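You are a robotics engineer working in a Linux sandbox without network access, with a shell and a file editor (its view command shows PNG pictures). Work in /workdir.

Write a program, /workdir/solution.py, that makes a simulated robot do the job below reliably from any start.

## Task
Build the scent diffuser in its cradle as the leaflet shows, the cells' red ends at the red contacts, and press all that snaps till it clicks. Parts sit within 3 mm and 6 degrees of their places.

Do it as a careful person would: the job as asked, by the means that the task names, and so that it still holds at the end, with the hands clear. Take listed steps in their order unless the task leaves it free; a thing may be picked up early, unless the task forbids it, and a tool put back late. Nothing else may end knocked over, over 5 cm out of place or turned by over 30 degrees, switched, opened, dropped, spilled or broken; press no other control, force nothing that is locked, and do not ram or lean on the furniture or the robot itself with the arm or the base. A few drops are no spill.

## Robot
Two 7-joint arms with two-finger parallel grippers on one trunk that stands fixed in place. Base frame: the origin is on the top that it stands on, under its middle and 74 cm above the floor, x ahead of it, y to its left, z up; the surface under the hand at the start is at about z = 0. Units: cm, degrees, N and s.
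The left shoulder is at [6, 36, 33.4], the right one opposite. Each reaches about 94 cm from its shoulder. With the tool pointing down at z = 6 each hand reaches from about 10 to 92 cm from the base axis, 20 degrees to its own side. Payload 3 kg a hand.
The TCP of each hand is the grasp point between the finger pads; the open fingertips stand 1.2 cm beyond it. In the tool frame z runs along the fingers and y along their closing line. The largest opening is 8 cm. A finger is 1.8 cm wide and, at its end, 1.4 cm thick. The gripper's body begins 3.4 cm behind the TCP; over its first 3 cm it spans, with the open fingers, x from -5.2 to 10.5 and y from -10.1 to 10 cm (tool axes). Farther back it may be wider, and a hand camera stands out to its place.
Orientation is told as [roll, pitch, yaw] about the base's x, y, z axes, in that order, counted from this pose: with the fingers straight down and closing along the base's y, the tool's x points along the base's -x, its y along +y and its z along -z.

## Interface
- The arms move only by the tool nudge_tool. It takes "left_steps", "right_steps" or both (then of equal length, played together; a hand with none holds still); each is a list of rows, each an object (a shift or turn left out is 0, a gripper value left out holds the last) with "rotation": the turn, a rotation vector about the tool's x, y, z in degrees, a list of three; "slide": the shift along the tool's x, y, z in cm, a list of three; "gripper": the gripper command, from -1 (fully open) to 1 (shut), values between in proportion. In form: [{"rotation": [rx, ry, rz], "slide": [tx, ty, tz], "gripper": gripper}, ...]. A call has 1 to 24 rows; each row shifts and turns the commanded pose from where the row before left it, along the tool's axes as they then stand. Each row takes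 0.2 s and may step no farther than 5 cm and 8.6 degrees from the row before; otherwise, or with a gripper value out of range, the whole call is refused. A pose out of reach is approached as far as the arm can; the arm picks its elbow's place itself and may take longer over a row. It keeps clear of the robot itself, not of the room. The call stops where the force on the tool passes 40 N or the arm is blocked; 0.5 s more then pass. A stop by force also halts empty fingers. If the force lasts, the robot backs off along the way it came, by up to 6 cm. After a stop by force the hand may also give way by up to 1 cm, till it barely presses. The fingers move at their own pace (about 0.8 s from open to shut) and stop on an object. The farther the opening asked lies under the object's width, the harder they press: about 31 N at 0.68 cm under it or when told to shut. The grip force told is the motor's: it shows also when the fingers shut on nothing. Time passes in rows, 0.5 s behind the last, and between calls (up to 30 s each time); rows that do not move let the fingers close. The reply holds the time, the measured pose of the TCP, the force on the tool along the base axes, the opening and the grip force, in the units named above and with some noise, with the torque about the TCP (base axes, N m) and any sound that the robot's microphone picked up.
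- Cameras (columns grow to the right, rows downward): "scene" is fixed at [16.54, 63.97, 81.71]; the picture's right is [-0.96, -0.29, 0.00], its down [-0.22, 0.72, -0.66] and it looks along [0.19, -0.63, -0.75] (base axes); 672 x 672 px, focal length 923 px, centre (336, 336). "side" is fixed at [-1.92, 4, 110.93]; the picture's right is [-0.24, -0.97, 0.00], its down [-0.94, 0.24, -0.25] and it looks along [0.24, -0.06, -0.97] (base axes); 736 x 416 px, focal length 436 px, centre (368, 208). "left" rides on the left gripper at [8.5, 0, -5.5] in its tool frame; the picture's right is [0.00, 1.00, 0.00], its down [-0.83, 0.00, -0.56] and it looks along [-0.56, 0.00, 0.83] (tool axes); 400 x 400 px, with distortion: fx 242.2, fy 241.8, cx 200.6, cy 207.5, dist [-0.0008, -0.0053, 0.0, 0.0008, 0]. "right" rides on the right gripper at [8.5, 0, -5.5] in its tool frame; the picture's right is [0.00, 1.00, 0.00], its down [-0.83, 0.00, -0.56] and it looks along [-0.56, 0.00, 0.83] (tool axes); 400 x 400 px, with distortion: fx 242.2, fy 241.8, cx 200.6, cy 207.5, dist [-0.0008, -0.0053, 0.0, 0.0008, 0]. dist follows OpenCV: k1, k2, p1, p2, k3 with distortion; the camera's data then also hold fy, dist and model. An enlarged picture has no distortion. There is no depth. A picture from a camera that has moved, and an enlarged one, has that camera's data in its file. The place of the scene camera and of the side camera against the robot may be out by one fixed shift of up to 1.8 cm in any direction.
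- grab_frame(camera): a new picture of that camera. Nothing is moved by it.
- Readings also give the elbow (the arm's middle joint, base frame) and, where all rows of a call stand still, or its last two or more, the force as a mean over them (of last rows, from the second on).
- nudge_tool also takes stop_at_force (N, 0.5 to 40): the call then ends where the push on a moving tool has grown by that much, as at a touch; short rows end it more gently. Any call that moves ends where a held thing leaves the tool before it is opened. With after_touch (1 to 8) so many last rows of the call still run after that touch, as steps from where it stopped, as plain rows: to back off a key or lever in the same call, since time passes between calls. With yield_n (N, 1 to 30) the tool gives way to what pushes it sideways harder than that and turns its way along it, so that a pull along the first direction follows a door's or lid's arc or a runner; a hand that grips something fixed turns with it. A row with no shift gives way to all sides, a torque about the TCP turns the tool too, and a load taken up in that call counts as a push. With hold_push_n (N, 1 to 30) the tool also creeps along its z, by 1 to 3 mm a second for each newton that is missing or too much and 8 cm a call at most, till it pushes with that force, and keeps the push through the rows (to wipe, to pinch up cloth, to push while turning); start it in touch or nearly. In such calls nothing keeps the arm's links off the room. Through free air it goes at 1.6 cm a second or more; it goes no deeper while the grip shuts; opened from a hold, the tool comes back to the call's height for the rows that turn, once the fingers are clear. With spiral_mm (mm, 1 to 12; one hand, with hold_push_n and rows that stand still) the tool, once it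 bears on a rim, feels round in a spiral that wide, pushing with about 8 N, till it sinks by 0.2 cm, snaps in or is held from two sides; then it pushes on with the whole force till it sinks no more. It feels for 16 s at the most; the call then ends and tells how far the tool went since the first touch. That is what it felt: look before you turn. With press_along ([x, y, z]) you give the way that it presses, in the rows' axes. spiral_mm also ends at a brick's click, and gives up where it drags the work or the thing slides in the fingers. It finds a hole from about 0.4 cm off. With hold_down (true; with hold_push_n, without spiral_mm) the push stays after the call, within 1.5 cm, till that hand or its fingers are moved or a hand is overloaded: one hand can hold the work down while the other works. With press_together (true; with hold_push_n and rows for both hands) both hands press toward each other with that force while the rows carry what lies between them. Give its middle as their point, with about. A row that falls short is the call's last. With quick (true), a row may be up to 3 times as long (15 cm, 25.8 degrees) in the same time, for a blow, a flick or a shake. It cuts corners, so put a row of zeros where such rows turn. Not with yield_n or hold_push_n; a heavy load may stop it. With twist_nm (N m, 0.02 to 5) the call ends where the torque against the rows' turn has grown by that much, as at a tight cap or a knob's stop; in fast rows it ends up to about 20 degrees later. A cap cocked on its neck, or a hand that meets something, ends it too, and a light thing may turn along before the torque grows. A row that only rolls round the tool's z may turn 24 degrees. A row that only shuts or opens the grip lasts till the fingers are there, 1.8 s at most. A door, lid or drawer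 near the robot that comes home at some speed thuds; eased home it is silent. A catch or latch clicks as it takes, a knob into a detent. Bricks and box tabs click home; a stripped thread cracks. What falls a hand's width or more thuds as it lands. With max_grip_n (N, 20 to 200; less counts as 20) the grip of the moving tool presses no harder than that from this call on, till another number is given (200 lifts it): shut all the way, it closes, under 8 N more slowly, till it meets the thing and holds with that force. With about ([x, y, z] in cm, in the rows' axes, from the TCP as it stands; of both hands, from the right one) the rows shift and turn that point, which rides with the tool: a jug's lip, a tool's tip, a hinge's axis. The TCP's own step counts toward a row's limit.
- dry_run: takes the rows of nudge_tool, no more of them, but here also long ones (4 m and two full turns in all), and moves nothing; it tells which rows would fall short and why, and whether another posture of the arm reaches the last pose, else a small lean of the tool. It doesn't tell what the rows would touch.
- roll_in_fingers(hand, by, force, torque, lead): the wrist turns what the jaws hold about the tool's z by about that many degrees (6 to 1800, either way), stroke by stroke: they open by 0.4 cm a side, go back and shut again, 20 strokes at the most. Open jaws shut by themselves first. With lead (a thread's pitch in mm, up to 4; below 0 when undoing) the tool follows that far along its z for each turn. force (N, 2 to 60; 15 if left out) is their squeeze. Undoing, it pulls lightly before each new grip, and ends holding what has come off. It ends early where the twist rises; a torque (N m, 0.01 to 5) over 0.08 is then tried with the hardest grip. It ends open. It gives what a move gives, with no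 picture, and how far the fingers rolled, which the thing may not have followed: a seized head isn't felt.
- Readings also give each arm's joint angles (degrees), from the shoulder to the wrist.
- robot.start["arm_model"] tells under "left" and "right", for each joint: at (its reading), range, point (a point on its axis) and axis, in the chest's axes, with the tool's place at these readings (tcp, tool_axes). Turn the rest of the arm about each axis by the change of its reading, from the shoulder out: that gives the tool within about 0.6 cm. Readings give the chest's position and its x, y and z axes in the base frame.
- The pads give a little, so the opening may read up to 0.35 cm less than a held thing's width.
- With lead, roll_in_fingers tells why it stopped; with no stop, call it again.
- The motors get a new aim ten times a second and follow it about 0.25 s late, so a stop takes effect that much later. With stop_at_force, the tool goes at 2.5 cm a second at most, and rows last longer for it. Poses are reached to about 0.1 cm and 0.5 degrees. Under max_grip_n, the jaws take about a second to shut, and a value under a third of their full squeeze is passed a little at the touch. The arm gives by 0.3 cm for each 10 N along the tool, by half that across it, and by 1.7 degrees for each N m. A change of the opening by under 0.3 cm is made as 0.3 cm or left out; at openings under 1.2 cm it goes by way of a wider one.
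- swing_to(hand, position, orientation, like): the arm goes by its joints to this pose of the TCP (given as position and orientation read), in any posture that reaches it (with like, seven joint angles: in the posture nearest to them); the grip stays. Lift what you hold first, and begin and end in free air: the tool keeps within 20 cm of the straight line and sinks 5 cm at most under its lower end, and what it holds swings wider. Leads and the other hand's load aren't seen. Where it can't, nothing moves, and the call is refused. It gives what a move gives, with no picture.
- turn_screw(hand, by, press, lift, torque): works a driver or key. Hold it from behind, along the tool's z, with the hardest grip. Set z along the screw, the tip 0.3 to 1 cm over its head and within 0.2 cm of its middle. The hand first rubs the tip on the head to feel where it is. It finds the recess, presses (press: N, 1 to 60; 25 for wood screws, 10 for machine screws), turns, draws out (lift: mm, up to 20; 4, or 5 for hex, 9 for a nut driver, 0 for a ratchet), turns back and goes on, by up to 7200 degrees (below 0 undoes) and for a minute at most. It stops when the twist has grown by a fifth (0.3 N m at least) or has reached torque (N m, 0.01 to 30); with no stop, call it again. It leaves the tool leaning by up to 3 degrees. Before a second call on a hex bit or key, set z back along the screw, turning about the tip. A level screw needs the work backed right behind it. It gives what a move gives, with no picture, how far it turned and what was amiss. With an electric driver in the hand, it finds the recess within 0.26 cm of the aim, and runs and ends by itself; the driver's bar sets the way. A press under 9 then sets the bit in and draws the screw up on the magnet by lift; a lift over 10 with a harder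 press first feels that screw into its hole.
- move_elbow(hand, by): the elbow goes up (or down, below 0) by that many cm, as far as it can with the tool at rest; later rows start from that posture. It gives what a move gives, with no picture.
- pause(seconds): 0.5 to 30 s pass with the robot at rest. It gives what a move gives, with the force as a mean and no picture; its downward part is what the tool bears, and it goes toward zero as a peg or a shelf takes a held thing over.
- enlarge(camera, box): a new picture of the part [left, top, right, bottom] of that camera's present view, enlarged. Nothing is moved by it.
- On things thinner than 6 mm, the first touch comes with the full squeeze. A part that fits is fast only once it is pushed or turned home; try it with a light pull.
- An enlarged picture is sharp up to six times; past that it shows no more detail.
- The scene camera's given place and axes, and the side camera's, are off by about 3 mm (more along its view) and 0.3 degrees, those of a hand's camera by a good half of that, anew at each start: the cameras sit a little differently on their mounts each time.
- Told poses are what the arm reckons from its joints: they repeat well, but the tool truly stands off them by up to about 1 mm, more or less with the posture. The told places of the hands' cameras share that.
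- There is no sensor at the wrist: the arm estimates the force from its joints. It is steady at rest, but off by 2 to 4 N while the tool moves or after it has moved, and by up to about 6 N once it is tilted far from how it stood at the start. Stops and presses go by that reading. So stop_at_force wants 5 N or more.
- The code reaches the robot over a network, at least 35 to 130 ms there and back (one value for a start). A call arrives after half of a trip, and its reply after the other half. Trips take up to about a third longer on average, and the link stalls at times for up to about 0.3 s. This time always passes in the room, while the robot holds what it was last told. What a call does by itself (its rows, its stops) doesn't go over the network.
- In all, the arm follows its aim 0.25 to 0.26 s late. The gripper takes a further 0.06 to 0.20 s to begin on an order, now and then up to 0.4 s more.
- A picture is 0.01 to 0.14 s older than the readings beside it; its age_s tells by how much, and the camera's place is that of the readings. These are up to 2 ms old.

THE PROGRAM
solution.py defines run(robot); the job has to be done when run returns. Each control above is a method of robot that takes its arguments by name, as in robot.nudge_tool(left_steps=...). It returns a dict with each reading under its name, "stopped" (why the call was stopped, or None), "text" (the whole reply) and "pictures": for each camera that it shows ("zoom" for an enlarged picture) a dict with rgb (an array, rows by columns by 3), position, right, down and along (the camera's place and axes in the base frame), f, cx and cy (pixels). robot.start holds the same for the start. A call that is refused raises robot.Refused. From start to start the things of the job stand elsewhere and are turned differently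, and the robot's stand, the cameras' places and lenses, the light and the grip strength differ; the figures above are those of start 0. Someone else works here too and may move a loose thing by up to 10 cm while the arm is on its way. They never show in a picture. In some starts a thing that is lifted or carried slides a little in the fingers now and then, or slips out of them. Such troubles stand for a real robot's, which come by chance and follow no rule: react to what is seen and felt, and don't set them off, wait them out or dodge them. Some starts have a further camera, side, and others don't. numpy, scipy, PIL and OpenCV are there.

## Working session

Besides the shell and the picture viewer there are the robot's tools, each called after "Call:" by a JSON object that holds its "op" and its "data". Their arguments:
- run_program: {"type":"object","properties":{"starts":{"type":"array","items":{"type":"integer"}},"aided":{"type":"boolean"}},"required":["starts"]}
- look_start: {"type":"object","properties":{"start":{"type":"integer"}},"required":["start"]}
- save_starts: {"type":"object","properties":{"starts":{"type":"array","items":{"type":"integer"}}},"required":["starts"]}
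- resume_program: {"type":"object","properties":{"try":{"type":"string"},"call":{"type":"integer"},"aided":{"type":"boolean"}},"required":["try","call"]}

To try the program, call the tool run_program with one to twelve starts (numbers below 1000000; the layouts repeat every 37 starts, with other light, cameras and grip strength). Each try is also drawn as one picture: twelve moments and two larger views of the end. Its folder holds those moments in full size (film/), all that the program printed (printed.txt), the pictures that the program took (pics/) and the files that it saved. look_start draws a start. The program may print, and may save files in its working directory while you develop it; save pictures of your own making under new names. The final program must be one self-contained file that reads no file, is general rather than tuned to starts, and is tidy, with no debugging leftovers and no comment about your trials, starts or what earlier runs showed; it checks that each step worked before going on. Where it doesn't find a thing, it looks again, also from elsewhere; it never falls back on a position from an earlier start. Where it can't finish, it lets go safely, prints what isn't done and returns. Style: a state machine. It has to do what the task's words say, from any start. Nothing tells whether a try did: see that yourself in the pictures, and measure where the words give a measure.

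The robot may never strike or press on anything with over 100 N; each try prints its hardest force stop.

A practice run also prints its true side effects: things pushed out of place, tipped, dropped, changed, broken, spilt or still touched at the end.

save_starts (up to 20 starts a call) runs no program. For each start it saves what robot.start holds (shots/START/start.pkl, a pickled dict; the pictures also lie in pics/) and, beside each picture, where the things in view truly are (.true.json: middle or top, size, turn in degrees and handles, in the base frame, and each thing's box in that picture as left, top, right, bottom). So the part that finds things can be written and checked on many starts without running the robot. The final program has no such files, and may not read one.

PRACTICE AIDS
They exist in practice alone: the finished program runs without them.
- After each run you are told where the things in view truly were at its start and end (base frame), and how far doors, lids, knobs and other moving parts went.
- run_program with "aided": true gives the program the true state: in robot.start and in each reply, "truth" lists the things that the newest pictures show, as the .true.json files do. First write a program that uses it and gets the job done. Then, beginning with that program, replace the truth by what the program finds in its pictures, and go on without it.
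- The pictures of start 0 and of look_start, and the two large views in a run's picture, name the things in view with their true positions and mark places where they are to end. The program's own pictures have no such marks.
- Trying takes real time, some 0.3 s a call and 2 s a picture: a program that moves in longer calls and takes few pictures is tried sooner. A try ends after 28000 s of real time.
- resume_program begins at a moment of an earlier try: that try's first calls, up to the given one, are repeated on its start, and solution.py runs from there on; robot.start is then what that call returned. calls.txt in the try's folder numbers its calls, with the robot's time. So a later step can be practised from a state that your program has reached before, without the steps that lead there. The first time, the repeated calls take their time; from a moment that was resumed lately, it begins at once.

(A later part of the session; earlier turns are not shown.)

Call:
{"op": "run_program", "data": {"starts": [6036,6039,6042,6045,6048,6051,6054,6057,6060,6063,6066,6069]}}

```text
start 6036: the program ran to its end; ended at 1634 s after 1709 calls; force stops 0; side effects: none; picture: runs/078_start6036/film.png
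truly, at the start (base frame, cm): diffuser chassis middle [29.9, -11.2, 1.6], turned -90.0 degrees; small fan middle [39.1, 4.3, 0.5], turned 174.0 degrees; circuit board middle [39.9, -10.7, 1.4], turned -95.0 degrees; filter pad middle [28.7, -55.0, 0.5], turned 47.0 degrees; scented tube bundle middle [39.7, -69.8, 3.4], turned 110.0 degrees; fan retainer middle [57.3, -7.9, 0.5], turned -89.0 degrees; fan retainer middle [37.2, -25.4, 0.5], turned 41.0 degrees; battery cell middle [44.0, -18.3, 0.7], turned 65.0 degrees; battery cell middle [43.9, -36.2, 0.7], turned -100.0 degrees; diffuser cover middle [22.9, -68.6, 1.7], turned -166.0 degrees; battery hatch middle [12.4, -19.8, 0.8], turned 135.0 degrees; speed knob middle [36.6, -16.8, 0.8], turned -24.0 degrees; green key cap middle [37.0, -43.2, 0.6], turned 32.0 degrees; red key cap middle [44.6, -41.4, 0.6], turned -82.0 degrees; turret cup middle [15.8, -53.8, 1.7], turned 76.0 degrees; clear sleeve middle [42.7, -58.0, 2.8], turned -90.0 degrees
truly, at the end (base frame, cm): diffuser chassis middle [29.6, -36.0, 2.2], turned -90.0 degrees; small fan middle [29.6, -41.5, 2.6], turned 90.0 degrees; circuit board middle [29.6, -36.0, 4.0], turned -90.0 degrees; filter pad middle [29.6, -41.6, 4.9], turned -154.0 degrees; scented tube bundle middle [29.7, -41.7, 8.9], turned 126.0 degrees; fan retainer middle [31.2, -43.1, 3.6], turned 136.0 degrees; fan retainer middle [28.0, -39.9, 3.6], turned 11.0 degrees; battery cell middle [28.5, -30.4, 2.9], turned -90.0 degrees; battery cell middle [30.7, -30.4, 3.0], turned -89.0 degrees; diffuser cover middle [29.6, -36.1, 3.2], turned -90.0 degrees; battery hatch middle [29.5, -30.5, 4.8], turned 90.0 degrees; speed knob middle [30.4, -36.0, 5.3], turned 125.0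 degrees; green key cap middle [28.3, -34.9, 5.1], turned 174.0 degrees; red key cap middle [28.3, -37.1, 5.1], turned 143.0 degrees; turret cup middle [29.6, -41.6, 6.1], turned 126.0 degrees; clear sleeve middle [29.6, -41.6, 9.7], turned -174.0 degrees
green key cap, carry: the part is gone from the fingers
The diffuser is built.

start 6039: the program ran to its end; ended at 1639 s after 1217 calls; force stops 0; side effects: none; picture: runs/078_start6039/film.png
truly, at the start (base frame, cm): diffuser chassis middle [11.6, 19.5, 1.6], turned -4.0 degrees; small fan middle [56.3, 42.7, 0.5], turned 67.0 degrees; circuit board middle [18.5, 45.0, 1.4], turned -131.0 degrees; filter pad middle [17.5, 3.1, 0.5], turned -121.0 degrees; scented tube bundle middle [39.7, -20.4, 3.4], turned 89.0 degrees; fan retainer middle [29.7, 36.8, 0.5], turned 110.0 degrees; fan retainer middle [38.1, 55.7, 0.5], turned -4.0 degrees; battery cell middle [35.0, 26.2, 0.7], turned -66.0 degrees; battery cell middle [29.4, 33.0, 0.7], turned -173.0 degrees; diffuser cover middle [20.3, -10.6, 1.7], turned 154.0 degrees; battery hatch middle [42.9, 36.6, 0.8], turned 136.0 degrees; speed knob middle [41.6, 26.0, 0.8], turned 135.0 degrees; green key cap middle [24.3, 6.4, 0.6], turned 129.0 degrees; red key cap middle [41.1, 4.8, 0.6], turned 85.0 degrees; turret cup middle [42.5, 12.5, 1.7], turned 141.0 degrees; clear sleeve middle [49.1, -6.3, 2.8], turned -39.0 degrees
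truly, at the end (base frame, cm): diffuser chassis middle [34.4, 13.2, 2.3], turned -93.0 degrees; small fan middle [56.3, 42.7, 0.5], turned 67.0 degrees; circuit board middle [18.5, 45.0, 1.4], turned -131.0 degrees; filter pad middle [17.5, 3.1, 0.5], turned -121.0 degrees; scented tube bundle middle [39.7, -20.4, 3.4], turned 89.0 degrees; fan retainer middle [29.7, 36.8, 0.5], turned 110.0 degrees; fan retainer middle [38.1, 55.7, 0.5], turned -4.0 degrees; battery cell middle [35.0, 26.2, 0.7], turned -66.0 degrees; battery cell middle [29.4, 33.0, 0.7], turned -173.0 degrees; diffuser cover middle [20.3, -10.6, 1.7], turned 154.0 degrees; battery hatch middle [42.9, 36.6, 0.8], turned 136.0 degrees; speed knob middle [41.6, 26.0, 0.8], turned 135.0 degrees; green key cap middle [24.3, 6.4, 0.6], turned 129.0 degrees; red key cap middle [41.1, 4.8, 0.6], turned 85.0 degrees; turret cup middle [42.5, 12.5, 1.7], turned 141.0 degrees; clear sleeve middle [49.1, -6.3, 2.8], turned -39.0 degrees
chassis, carry: the part is gone from the fingers
chassis, plan: the chassis doesn't show
chassis, plan: the chassis doesn't show
chassis, plan: the chassis doesn't show
chassis, plan: the chassis doesn't show
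chassis, plan: the chassis doesn't show
chassis, plan: the chassis doesn't show
chassis, plan: the chassis doesn't show
chassis, plan: the chassis doesn't show
chassis, plan: the chassis doesn't show
chassis, plan: the chassis doesn't show
chassis, plan: the chassis doesn't show
Not done: chassis, fan, fan retainer, fan retainer, circuit board, cell, cell, cover, battery hatch, red key cap, green key cap, speed knob, filter pad, turret cup, tube bundle, clear sleeve, vent cap

start 6042: the program ran to its end; ended at 1200 s after 1280 calls; force stops 0; side effects: none; picture: runs/078_start6042/film.png
truly, at the start (base frame, cm): diffuser chassis middle [25.3, 27.8, 1.6], turned -162.0 degrees; small fan middle [17.8, -4.3, 0.5], turned -31.0 degrees; circuit board middle [46.7, 25.8, 1.4], turned -91.0 degrees; filter pad middle [38.6, 5.3, 0.5], turned 161.0 degrees; scented tube bundle middle [41.0, -29.0, 3.4], turned 106.0 degrees; fan retainer middle [35.2, 10.5, 0.5], turned 45.0 degrees; fan retainer middle [37.3, 20.8, 0.5], turned -125.0 degrees; battery cell middle [40.4, -6.2, 0.7], turned -36.0 degrees; battery cell middle [45.9, -0.6, 0.7], turned -32.0 degrees; diffuser cover middle [12.8, -21.2, 1.7], turned -25.0 degrees; battery hatch middle [51.9, 18.5, 0.8], turned -56.0 degrees; speed knob middle [37.2, 14.8, 0.8], turned 128.0 degrees; green key cap middle [39.6, -1.2, 0.6], turned 166.0 degrees; red key cap middle [23.6, -4.7, 0.6], turned -47.0 degrees; turret cup middle [29.5, -31.7, 1.7], turned 165.0 degrees; clear sleeve middle [47.4, -18.2, 2.8], turned -2.0 degrees
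truly, at the end (base frame, cm): diffuser chassis middle [29.5, -6.0, 2.2], turned -90.0 degrees; small fan middle [29.6, -11.5, 2.6], turned 90.0 degrees; circuit board middle [29.5, -6.0, 4.0], turned -89.0 degrees; filter pad middle [29.6, -11.5, 4.9], turned -100.0 degrees; scented tube bundle middle [29.5, -11.5, 8.9], turned 126.0 degrees; fan retainer middle [31.1, -13.1, 3.6], turned -30.0 degrees; fan retainer middle [27.9, -9.9, 3.6], turned 144.0 degrees; battery cell middle [28.4, -0.4, 2.9], turned -90.0 degrees; battery cell middle [30.6, -0.4, 2.9], turned -90.0 degrees; diffuser cover middle [29.5, -6.0, 3.2], turned -90.0 degrees; battery hatch middle [29.5, -0.4, 4.8], turned -90.0 degrees; speed knob middle [30.3, -6.0, 5.3], turned 113.0 degrees; green key cap middle [28.2, -4.9, 5.1], turned -119.0 degrees; red key cap middle [28.2, -7.1, 5.1], turned -152.0 degrees; turret cup middle [29.5, -11.5, 6.1], turned 55.0 degrees; clear sleeve middle [29.5, -11.5, 9.7], turned -111.0 degrees
The diffuser is built.

start 6045: the program ran to its end; ended at 1276 s after 1327 calls; force stops 0; side effects: none; picture: runs/078_start6045/film.png
truly, at the start (base frame, cm): diffuser chassis middle [18.6, 20.3, 1.6], turned -75.0 degrees; small fan middle [43.6, -20.4, 0.5], turned 101.0 degrees; circuit board middle [50.4, -1.0, 1.4], turned 29.0 degrees; filter pad middle [58.0, -38.4, 0.5], turned -151.0 degrees; scented tube bundle middle [40.0, -38.6, 3.4], turned 90.0 degrees; fan retainer middle [44.8, 1.2, 0.5], turned 61.0 degrees; fan retainer middle [35.9, 29.3, 0.5], turned -88.0 degrees; battery cell middle [39.8, 1.7, 0.7], turned -74.0 degrees; battery cell middle [49.1, 15.8, 0.7], turned -177.0 degrees; diffuser cover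 middle [32.5, -28.5, 1.7], turned -95.0 degrees; battery hatch middle [36.8, 15.7, 0.8], turned 6.0 degrees; speed knob middle [30.3, 17.5, 0.8], turned 104.0 degrees; green key cap middle [38.9, -32.6, 0.6], turned -141.0 degrees; red key cap middle [22.7, -0.6, 0.6], turned -171.0 degrees; turret cup middle [19.7, -30.7, 1.7], turned -172.0 degrees; clear sleeve middle [51.5, -29.3, 2.8], turned 166.0 degrees
truly, at the end (base frame, cm): diffuser chassis middle [29.5, -5.9, 2.2], turned -90.0 degrees; small fan middle [29.5, -11.4, 2.6], turned 90.0 degrees; circuit board middle [29.6, -5.9, 4.0], turned -90.0 degrees; filter pad middle [29.5, -11.5, 4.9], turned -85.0 degrees; scented tube bundle middle [29.6, -11.4, 8.9], turned 126.0 degrees; battery cell middle [30.6, -0.3, 2.9], turned -90.0 degrees; battery cell middle [28.4, -0.4, 2.9], turned -90.0 degrees; diffuser cover middle [29.5, -5.9, 3.2], turned -90.0 degrees; battery hatch middle [29.5, -0.4, 4.8], turned -90.0 degrees; speed knob middle [30.4, -5.9, 5.3], turned -118.0 degrees; green key cap middle [28.3, -4.8, 5.1], turned -156.0 degrees; red key cap middle [28.3, -7.0, 5.1], turned 84.0 degrees; turret cup middle [29.6, -11.4, 6.1], turned -91.0 degrees; clear sleeve middle [29.6, -11.5, 9.7], turned -133.0 degrees; vent cap middle [29.6, -11.5, 13.5], turned -17.0 degrees
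circuit board, carry: the part is gone from the fingers
The diffuser is built.

start 6048: the program ran to its end; ended at 1467 s after 1477 calls; force stops 0; side effects: none; picture: runs/078_start6048/film.png
truly, at the start (base frame, cm): diffuser chassis middle [14.8, 20.0, 1.6], turned 175.0 degrees; small fan middle [32.6, 12.8, 0.5], turned 3.0 degrees; circuit board middle [41.2, 9.0, 1.4], turned 179.0 degrees; filter pad middle [44.4, -30.7, 0.5], turned 175.0 degrees; scented tube bundle middle [50.8, -38.8, 3.4], turned 91.0 degrees; fan retainer middle [56.4, 27.5, 0.5], turned 49.0 degrees; fan retainer middle [38.6, 2.2, 0.5], turned -28.0 degrees; battery cell middle [44.8, 16.6, 0.7], turned -6.0 degrees; battery cell middle [54.8, 12.7, 0.7], turned -86.0 degrees; diffuser cover middle [21.4, -26.8, 1.7], turned -50.0 degrees; battery hatch middle [46.3, 26.0, 0.8], turned 125.0 degrees; speed knob middle [38.2, -6.4, 0.8], turned -84.0 degrees; green key cap middle [25.7, 10.4, 0.6], turned -169.0 degrees; red key cap middle [42.0, -6.1, 0.6], turned 55.0 degrees; turret cup middle [36.3, -29.2, 1.7], turned -46.0 degrees; clear sleeve middle [40.9, -16.2, 2.8], turned -27.0 degrees
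truly, at the end (base frame, cm): diffuser chassis middle [29.5, -6.0, 2.2], turned -90.0 degrees; small fan middle [29.6, -11.5, 2.6], turned 0.0 degrees; circuit board middle [29.5, -6.0, 4.0], turned -90.0 degrees; filter pad middle [29.6, -11.6, 4.9], turned 3.0 degrees; scented tube bundle middle [29.5, -11.5, 8.9], turned -163.0 degrees; battery cell middle [30.6, -0.4, 3.0], turned -90.0 degrees; battery cell middle [28.4, -0.4, 2.9], turned -90.0 degrees; diffuser cover middle [29.5, -6.0, 3.2], turned -90.0 degrees; battery hatch middle [29.6, -0.4, 4.8], turned 90.0 degrees; speed knob middle [30.3, -6.0, 5.3], turned 141.0 degrees; turret cup middle [29.5, -11.5, 6.1], turned 53.0 degrees; clear sleeve middle [29.5, -11.5, 9.7], turned 79.0 degrees; vent cap middle [29.5, -11.5, 13.5], turned -163.0 degrees
The diffuser is built.

start 6051: the program ran to its end; ended at 1614 s after 1665 calls; force stops 0; side effects: none; picture: runs/078_start6051/film.png
truly, at the start (base frame, cm): diffuser chassis middle [25.8, -19.2, 1.6], turned 172.0 degrees; small fan middle [19.4, -35.8, 0.5], turned 75.0 degrees; circuit board middle [29.9, -5.6, 1.4], turned 74.0 degrees; filter pad middle [28.8, -72.5, 0.5], turned 53.0 degrees; scented tube bundle middle [39.8, -68.6, 3.4], turned 111.0 degrees; fan retainer middle [44.6, -11.7, 0.5], turned -161.0 degrees; fan retainer middle [17.1, -11.1, 0.5], turned -17.0 degrees; battery cell middle [43.8, -21.4, 0.9], turned 20.0 degrees; battery cell middle [49.0, -22.1, 1.0], turned -100.0 degrees; diffuser cover middle [18.2, -60.7, 1.7], turned 93.0 degrees; battery hatch middle [52.9, -7.6, 0.8], turned 43.0 degrees; speed knob middle [48.4, -14.0, 0.8], turned 55.0 degrees; green key cap middle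 [46.5, -8.4, 0.6], turned -39.0 degrees; red key cap middle [39.4, -26.2, 0.6], turned -76.0 degrees; turret cup middle [37.9, -57.6, 1.7], turned 128.0 degrees; clear sleeve middle [50.2, -76.2, 2.8], turned -169.0 degrees
truly, at the end (base frame, cm): diffuser chassis middle [29.5, -36.0, 2.2], turned -90.0 degrees; small fan middle [29.6, -41.5, 2.6], turned 90.0 degrees; circuit board middle [29.5, -36.1, 4.0], turned -90.0 degrees; filter pad middle [29.6, -41.6, 4.9], turned -23.0 degrees; scented tube bundle middle [29.6, -41.7, 8.9], turned 126.0 degrees; fan retainer middle [31.1, -43.1, 3.6], turned 79.0 degrees; fan retainer middle [27.9, -39.9, 3.6], turned -16.0 degrees; battery cell middle [30.7, -30.4, 2.9], turned -90.0 degrees; battery cell middle [28.4, -30.4, 2.9], turned -90.0 degrees; diffuser cover middle [29.5, -36.0, 3.2], turned -90.0 degrees; battery hatch middle [29.5, -30.5, 4.8], turned 90.0 degrees; speed knob middle [30.3, -36.1, 5.3], turned 129.0 degrees; green key cap middle [28.2, -35.0, 5.1], turned 171.0 degrees; red key cap middle [28.3, -37.2, 5.1], turned -105.0 degrees; turret cup middle [29.6, -41.6, 6.1], turned 54.0 degrees; clear sleeve middle [29.6, -41.6, 9.7], turned 111.0 degrees
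chassis, approach: the chassis is not where it was
The diffuser is built.

start 6054: the program ran to its end; ended at 1066 s after 997 calls; force stops 0; side effects: none; picture: runs/078_start6054/film.png
truly, at the start (base frame, cm): diffuser chassis middle [23.7, 28.0, 1.6], turned 86.0 degrees; small fan middle [38.7, 12.3, 0.5], turned 143.0 degrees; circuit board middle [41.1, 24.7, 1.4], turned -120.0 degrees; filter pad middle [50.0, -16.3, 0.5], turned 148.0 degrees; scented tube bundle middle [36.8, -25.8, 3.4], turned 100.0 degrees; fan retainer middle [37.6, 7.1, 0.5], turned -92.0 degrees; fan retainer middle [15.7, 12.2, 0.5], turned 14.0 degrees; battery cell middle [33.8, 27.5, 0.7], turned -42.0 degrees; battery cell middle [49.0, 19.2, 1.0], turned -170.0 degrees; diffuser cover middle [18.9, -15.0, 1.7], turned -24.0 degrees; battery hatch middle [52.2, 34.3, 0.8], turned 27.0 degrees; speed knob middle [54.5, 10.6, 0.8], turned -165.0 degrees; green key cap middle [20.4, 4.0, 0.6], turned 33.0 degrees; red key cap middle [55.5, 6.6, 0.6], turned -78.0 degrees; turret cup middle [34.3, -16.7, 1.7], turned 110.0 degrees; clear sleeve middle [29.2, -43.9, 2.8], turned 169.0 degrees
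truly, at the end (base frame, cm): diffuser chassis middle [29.5, 4.0, 2.2], turned -90.0 degrees; small fan middle [29.5, -1.4, 2.6], turned -180.0 degrees; circuit board middle [29.4, 4.1, 4.0], turned -90.0 degrees; filter pad middle [50.0, -16.3, 0.5], turned 148.0 degrees; scented tube bundle middle [36.8, -25.8, 3.4], turned 100.0 degrees; fan retainer middle [31.1, -3.1, 3.6], turned -63.0 degrees; fan retainer middle [27.9, 0.1, 3.6], turned -77.0 degrees; battery cell middle [30.6, 9.6, 2.9], turned -90.0 degrees; battery cell middle [49.0, 19.2, 1.0], turned -170.0 degrees; diffuser cover middle [18.9, -15.0, 1.7], turned -24.0 degrees; battery hatch middle [52.2, 34.3, 0.8], turned 27.0 degrees; speed knob middle [54.5, 10.6, 0.8], turned -165.0 degrees; green key cap middle [20.4, 4.0, 0.6], turned 33.0 degrees; red key cap middle [55.5, 6.6, 0.6], turned -78.0 degrees; turret cup middle [34.3, -16.7, 1.7], turned 110.0 degrees; clear sleeve middle [29.2, -43.9, 2.8], turned 169.0 degrees
chassis, carry: the part is gone from the fingers
cell, plan: no way to take the part
cell, plan: no way to take the part
cell, plan: no way to take the part
cell, plan: no way to take the part
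cell, plan: no way to take the part
cell, plan: no way to take the part
cell, plan: no way to take the part
cell, plan: no way to take the part
cell, plan: no way to take the part
cell, plan: no way to take the part
cell, plan: no way to take the part
cell, plan: no way to take the part
cell, plan: this step has taken too many tries
Not done: cell, cover, battery hatch, red key cap, green key cap, speed knob, filter pad, turret cup, tube bundle, clear sleeve, vent cap

start 6057: the program ran to its end; ended at 1425 s after 1441 calls; force stops 0; side effects: none; picture: runs/078_start6057/film.png
truly, at the start (base frame, cm): diffuser chassis middle [17.7, -18.0, 1.6], turned -33.0 degrees; small fan middle [49.8, -48.3, 0.5], turned -134.0 degrees; circuit board middle [46.0, -7.4, 1.4], turned -144.0 degrees; filter pad middle [31.4, -54.1, 0.5], turned 22.0 degrees; scented tube bundle middle [50.2, -63.6, 3.4], turned 84.0 degrees; fan retainer middle [36.4, -16.7, 0.5], turned -152.0 degrees; fan retainer middle [42.8, -35.3, 0.5], turned -72.0 degrees; battery cell middle [33.9, -10.7, 0.7], turned 111.0 degrees; battery cell middle [55.8, -7.6, 0.7], turned 88.0 degrees; diffuser cover middle [16.8, -57.5, 1.7], turned -57.0 degrees; battery hatch middle [25.9, -4.8, 0.8], turned 126.0 degrees; speed knob middle [20.1, -28.8, 0.8], turned -53.0 degrees; green key cap middle [47.1, -68.5, 0.6], turned 132.0 degrees; red key cap middle [51.5, -54.5, 0.6], turned -130.0 degrees; turret cup middle [42.6, -75.9, 1.7], turned -20.0 degrees; clear sleeve middle [40.4, -29.6, 2.8], turned -83.0 degrees
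truly, at the end (base frame, cm): diffuser chassis middle [29.6, -36.0, 2.2], turned -90.0 degrees; small fan middle [29.6, -41.5, 2.6], turned 90.0 degrees; circuit board middle [29.6, -36.1, 4.0], turned -89.0 degrees; filter pad middle [29.6, -41.6, 4.9], turned -39.0 degrees; scented tube bundle middle [29.5, -41.6, 8.9], turned 53.0 degrees; fan retainer middle [31.2, -43.1, 3.6], turned 118.0 degrees; fan retainer middle [28.0, -39.9, 3.6], turned -42.0 degrees; battery cell middle [30.7, -30.4, 2.9], turned -90.0 degrees; battery cell middle [28.5, -30.4, 2.9], turned -90.0 degrees; diffuser cover middle [29.6, -36.0, 3.2], turned -90.0 degrees; battery hatch middle [29.6, -30.4, 4.8], turned 90.0 degrees; speed knob middle [30.4, -36.1, 5.3], turned 7.0 degrees; green key cap middle [28.3, -35.0, 5.1], turned 176.0 degrees; red key cap middle [28.3, -37.2, 5.1], turned 50.0 degrees; turret cup middle [29.5, -41.5, 6.1], turned -91.0 degrees; clear sleeve middle [29.5, -41.5, 9.7], turned -25.0 degrees
speed knob, approach: no way to the place
The diffuser is built.

start 6060: the program ran to its end; ended at 2061 s after 2060 calls; force stops 0; side effects: none; picture: runs/078_start6060/film.png
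truly, at the start (base frame, cm): diffuser chassis middle [30.7, 37.8, 1.6], turned -99.0 degrees; small fan middle [43.4, 2.1, 0.5], turned -9.0 degrees; circuit board middle [15.1, 24.6, 1.4], turned -72.0 degrees; filter pad middle [15.9, 14.7, 0.5], turned 4.0 degrees; scented tube bundle middle [40.6, -20.9, 3.4], turned 114.0 degrees; fan retainer middle [21.0, 12.8, 0.5], turned 168.0 degrees; fan retainer middle [23.7, 43.4, 0.5], turned 17.0 degrees; battery cell middle [38.6, 9.0, 0.7], turned 122.0 degrees; battery cell middle [41.8, 17.4, 0.7], turned 86.0 degrees; diffuser cover middle [22.4, -13.0, 1.7], turned 3.0 degrees; battery hatch middle [40.3, 57.7, 0.8], turned -66.0 degrees; speed knob middle [44.7, 34.0, 0.8], turned -161.0 degrees; green key cap middle [45.4, 11.0, 0.6], turned 46.0 degrees; red key cap middle [38.7, 23.0, 0.6], turned 130.0 degrees; turret cup middle [17.4, -3.0, 1.7], turned -68.0 degrees; clear sleeve middle [55.4, -19.4, 2.8], turned -137.0 degrees
truly, at the end (base frame, cm): diffuser chassis middle [29.5, 14.0, 2.2], turned -90.0 degrees; small fan middle [29.5, 8.5, 2.6], turned 0.0 degrees; circuit board middle [29.5, 14.0, 4.0], turned -90.0 degrees; scented tube bundle middle [29.6, 8.6, 8.9], turned -162.0 degrees; fan retainer middle [31.1, 6.9, 3.6], turned 153.0 degrees; fan retainer middle [27.9, 10.1, 3.6], turned -58.0 degrees; battery cell middle [30.7, 19.6, 2.9], turned -90.0 degrees; battery cell middle [28.4, 19.6, 2.9], turned -90.0 degrees; diffuser cover middle [29.5, 14.0, 3.2], turned -90.0 degrees; battery hatch middle [29.6, 19.6, 4.8], turned 90.0 degrees; speed knob middle [30.3, 14.0, 5.3], turned -86.0 degrees; green key cap middle [28.2, 15.1, 5.1], turned 46.0 degrees; red key cap middle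 [28.2, 12.9, 5.1], turned 25.0 degrees; turret cup middle [29.5, 8.5, 6.1], turned -162.0 degrees; clear sleeve middle [29.5, 8.5, 9.7], turned -39.0 degrees; vent cap middle [29.5, 8.5, 13.5], turned 126.0 degrees
circuit board, set_down: the part is gone from the fingers
cell, carry: the part is gone from the fingers
cover, carry: the part is gone from the fingers
tube bundle, carry: the part is gone from the fingers
clear sleeve, approach: the clear sleeve is not where it was
The diffuser is built.

start 6063: the program ran to its end; ended at 1448 s after 1556 calls; force stops 0; side effects: none; picture: runs/078_start6063/film.png
truly, at the start (base frame, cm): diffuser chassis middle [28.4, 30.7, 1.6], turned -165.0 degrees; small fan middle [63.6, 36.1, 0.5], turned -93.0 degrees; circuit board middle [40.4, 46.5, 1.4], turned -41.0 degrees; filter pad middle [13.6, 8.1, 0.5], turned 104.0 degrees; scented tube bundle middle [41.4, -19.3, 3.4], turned 67.0 degrees; fan retainer middle [24.7, 40.0, 0.5], turned -17.0 degrees; fan retainer middle [57.0, 39.4, 0.5], turned -18.0 degrees; battery cell middle [40.5, 30.1, 0.7], turned -102.0 degrees; battery cell middle [50.0, 33.7, 0.7], turned -1.0 degrees; diffuser cover middle [14.9, -16.9, 1.7], turned 179.0 degrees; battery hatch middle [50.9, 38.8, 0.8], turned -93.0 degrees; speed knob middle [39.6, 14.0, 0.8], turned -133.0 degrees; green key cap middle [25.4, 1.5, 0.6], turned -73.0 degrees; red key cap middle [50.6, -10.3, 0.6], turned 54.0 degrees; turret cup middle [47.1, 20.3, 1.7], turned -39.0 degrees; clear sleeve middle [53.2, -25.0, 2.8], turned 149.0 degrees
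truly, at the end (base frame, cm): diffuser chassis middle [29.5, 14.0, 2.2], turned -90.0 degrees; small fan middle [29.5, 8.5, 2.6], turned -90.0 degrees; circuit board middle [29.5, 14.0, 4.0], turned -89.0 degrees; scented tube bundle middle [29.5, 8.6, 8.9], turned 55.0 degrees; fan retainer middle [31.1, 6.9, 3.6], turned -168.0 degrees; battery cell middle [30.6, 19.6, 2.9], turned -90.0 degrees; battery cell middle [28.4, 19.6, 2.9], turned -91.0 degrees; diffuser cover middle [29.5, 14.0, 3.2], turned -90.0 degrees; battery hatch middle [29.5, 19.6, 4.8], turned -90.0 degrees; speed knob middle [30.3, 14.0, 5.3], turned -115.0 degrees; green key cap middle [28.2, 15.1, 5.1], turned -26.0 degrees; red key cap middle [28.3, 12.9, 5.1], turned 145.0 degrees; turret cup middle [29.6, 8.5, 6.1], turned -90.0 degrees; clear sleeve middle [29.6, 8.5, 9.7], turned -109.0 degrees; vent cap middle [29.6, 8.5, 13.5], turned -17.0 degrees; wedge cap middle [33.3, 70.0, 1.0], turned -30.0 degrees
clear sleeve, set_down: the part is gone from the fingers
The diffuser is built.

start 6066: the program ran to its end; ended at 1557 s after 1545 calls; force stops 0; side effects: none; picture: runs/078_start6066/film.png
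truly, at the start (base frame, cm): diffuser chassis middle [24.4, 31.3, 1.6], turned -72.0 degrees; small fan middle [44.2, 29.2, 0.5], turned 19.0 degrees; circuit board middle [51.4, 25.8, 1.4], turned 85.0 degrees; filter pad middle [22.5, 8.9, 0.5], turned 157.0 degrees; scented tube bundle middle [44.3, -30.1, 3.4], turned 84.0 degrees; fan retainer middle [45.8, -6.8, 0.5], turned -171.0 degrees; fan retainer middle [36.4, 31.8, 0.5], turned 43.0 degrees; battery cell middle [33.7, 25.7, 0.7], turned 38.0 degrees; battery cell middle [45.7, 9.8, 0.7], turned -84.0 degrees; diffuser cover middle [21.1, -20.2, 1.7], turned 112.0 degrees; battery hatch middle [53.5, 39.8, 0.8], turned -16.0 degrees; speed knob middle [43.7, 1.7, 0.8], turned 4.0 degrees; green key cap middle [37.8, -4.9, 0.6], turned 97.0 degrees; red key cap middle [39.5, 1.6, 0.6], turned 26.0 degrees; turret cup middle [35.6, -11.6, 1.7], turned 156.0 degrees; clear sleeve middle [21.5, -3.2, 2.8], turned -22.0 degrees
truly, at the end (base frame, cm): diffuser chassis middle [29.5, 4.0, 2.2], turned -90.0 degrees; small fan middle [29.5, -1.5, 2.6], turned 180.0 degrees; circuit board middle [29.5, 4.0, 4.0], turned -90.0 degrees; filter pad middle [29.6, -1.5, 4.9], turned 53.0 degrees; scented tube bundle middle [29.7, -1.5, 8.9], turned 126.0 degrees; fan retainer middle [31.1, -3.1, 3.6], turned -141.0 degrees; battery cell middle [28.4, 9.6, 2.9], turned -90.0 degrees; battery cell middle [30.6, 9.6, 2.9], turned -90.0 degrees; diffuser cover middle [29.5, 4.0, 3.2], turned -90.0 degrees; battery hatch middle [29.5, 9.6, 4.8], turned -90.0 degrees; speed knob middle [30.3, 4.0, 5.3], turned -131.0 degrees; green key cap middle [28.2, 5.1, 5.1], turned 82.0 degrees; red key cap middle [28.2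, 2.9, 5.1], turned 87.0 degrees; turret cup middle [29.5, -1.5, 6.1], turned -162.0 degrees; clear sleeve middle [29.5, -1.5, 9.7], turned -117.0 degrees; vent cap middle [29.5, -1.5, 13.5], turned -18.0 degrees
clear sleeve, approach: no way to the place
The diffuser is built.

start 6069: the program ran to its end; ended at 1431 s after 1467 calls; force stops 0; side effects: none; picture: runs/078_start6069/film.png
truly, at the start (base frame, cm): diffuser chassis middle [18.2, -15.2, 1.6], turned 14.0 degrees; small fan middle [38.2, -41.3, 0.5], turned 14.0 degrees; circuit board middle [50.1, -23.3, 1.4], turned -69.0 degrees; filter pad middle [44.8, -69.8, 0.5], turned -24.0 degrees; scented tube bundle middle [29.8, -83.6, 3.4], turned 64.0 degrees; fan retainer middle [44.2, -46.9, 0.5], turned -12.0 degrees; fan retainer middle [32.3, -34.2, 0.5], turned 114.0 degrees; battery cell middle [33.6, -24.9, 0.7], turned -125.0 degrees; battery cell middle [45.6, -37.2, 0.7], turned -169.0 degrees; diffuser cover middle [12.0, -64.2, 1.7], turned -6.0 degrees; battery hatch middle [59.9, -14.6, 0.8], turned 32.0 degrees; speed knob middle [38.8, -52.4, 0.8], turned -37.0 degrees; green key cap middle [44.5, -13.4, 0.6], turned -141.0 degrees; red key cap middle [18.4, -47.8, 0.6], turned -83.0 degrees; turret cup middle [48.8, -52.7, 1.7], turned -91.0 degrees; clear sleeve middle [34.9, -68.1, 2.8], turned 90.0 degrees
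truly, at the end (base frame, cm): diffuser chassis middle [29.6, -46.0, 2.2], turned -90.0 degrees; small fan middle [29.6, -51.5, 2.6], turned 0.0 degrees; circuit board middle [29.6, -46.1, 4.0], turned -90.0 degrees; filter pad middle [29.5, -51.5, 4.9], turned -64.0 degrees; scented tube bundle middle [29.5, -51.6, 8.9], turned 55.0 degrees; battery cell middle [30.7, -40.4, 2.9], turned -90.0 degrees; battery cell middle [28.5, -40.4, 2.9], turned -91.0 degrees; diffuser cover middle [29.6, -46.0, 3.2], turned -90.0 degrees; battery hatch middle [29.6, -40.4, 4.8], turned -90.0 degrees; speed knob middle [30.4, -46.0, 5.3], turned -7.0 degrees; green key cap middle [28.3, -45.0, 5.1], turned 98.0 degrees; turret cup middle [29.6, -51.5, 6.1], turned -162.0 degrees; clear sleeve middle [29.6, -51.5, 9.7], turned -158.0 degrees; vent cap middle [29.6, -51.5, 13.5], turned -162.0 degrees
The diffuser is built.
```

```bash
cd /workdir && ls runs | tail -15 && wc -l src/*.py && cmp solution.py tmp/solution_final_077.py && echo same
```

```text
076_start5028
076_start5031
076_start5034
078_start6036
078_start6039
078_start6042
078_start6045
078_start6048
078_start6051
078_start6054
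078_start6057
078_start6060
078_start6063
078_start6066
078_start6069
   254 src/a_geometry.py
   171 src/b_shapes.py
   175 src/c_fitting.py
   258 src/d_hand.py
   170 src/e_kit.py
   290 src/f_finding.py
   180 src/g_bench.py
   291 src/h_planning.py
   635 src/i_machine.py
  2424 total
same
```

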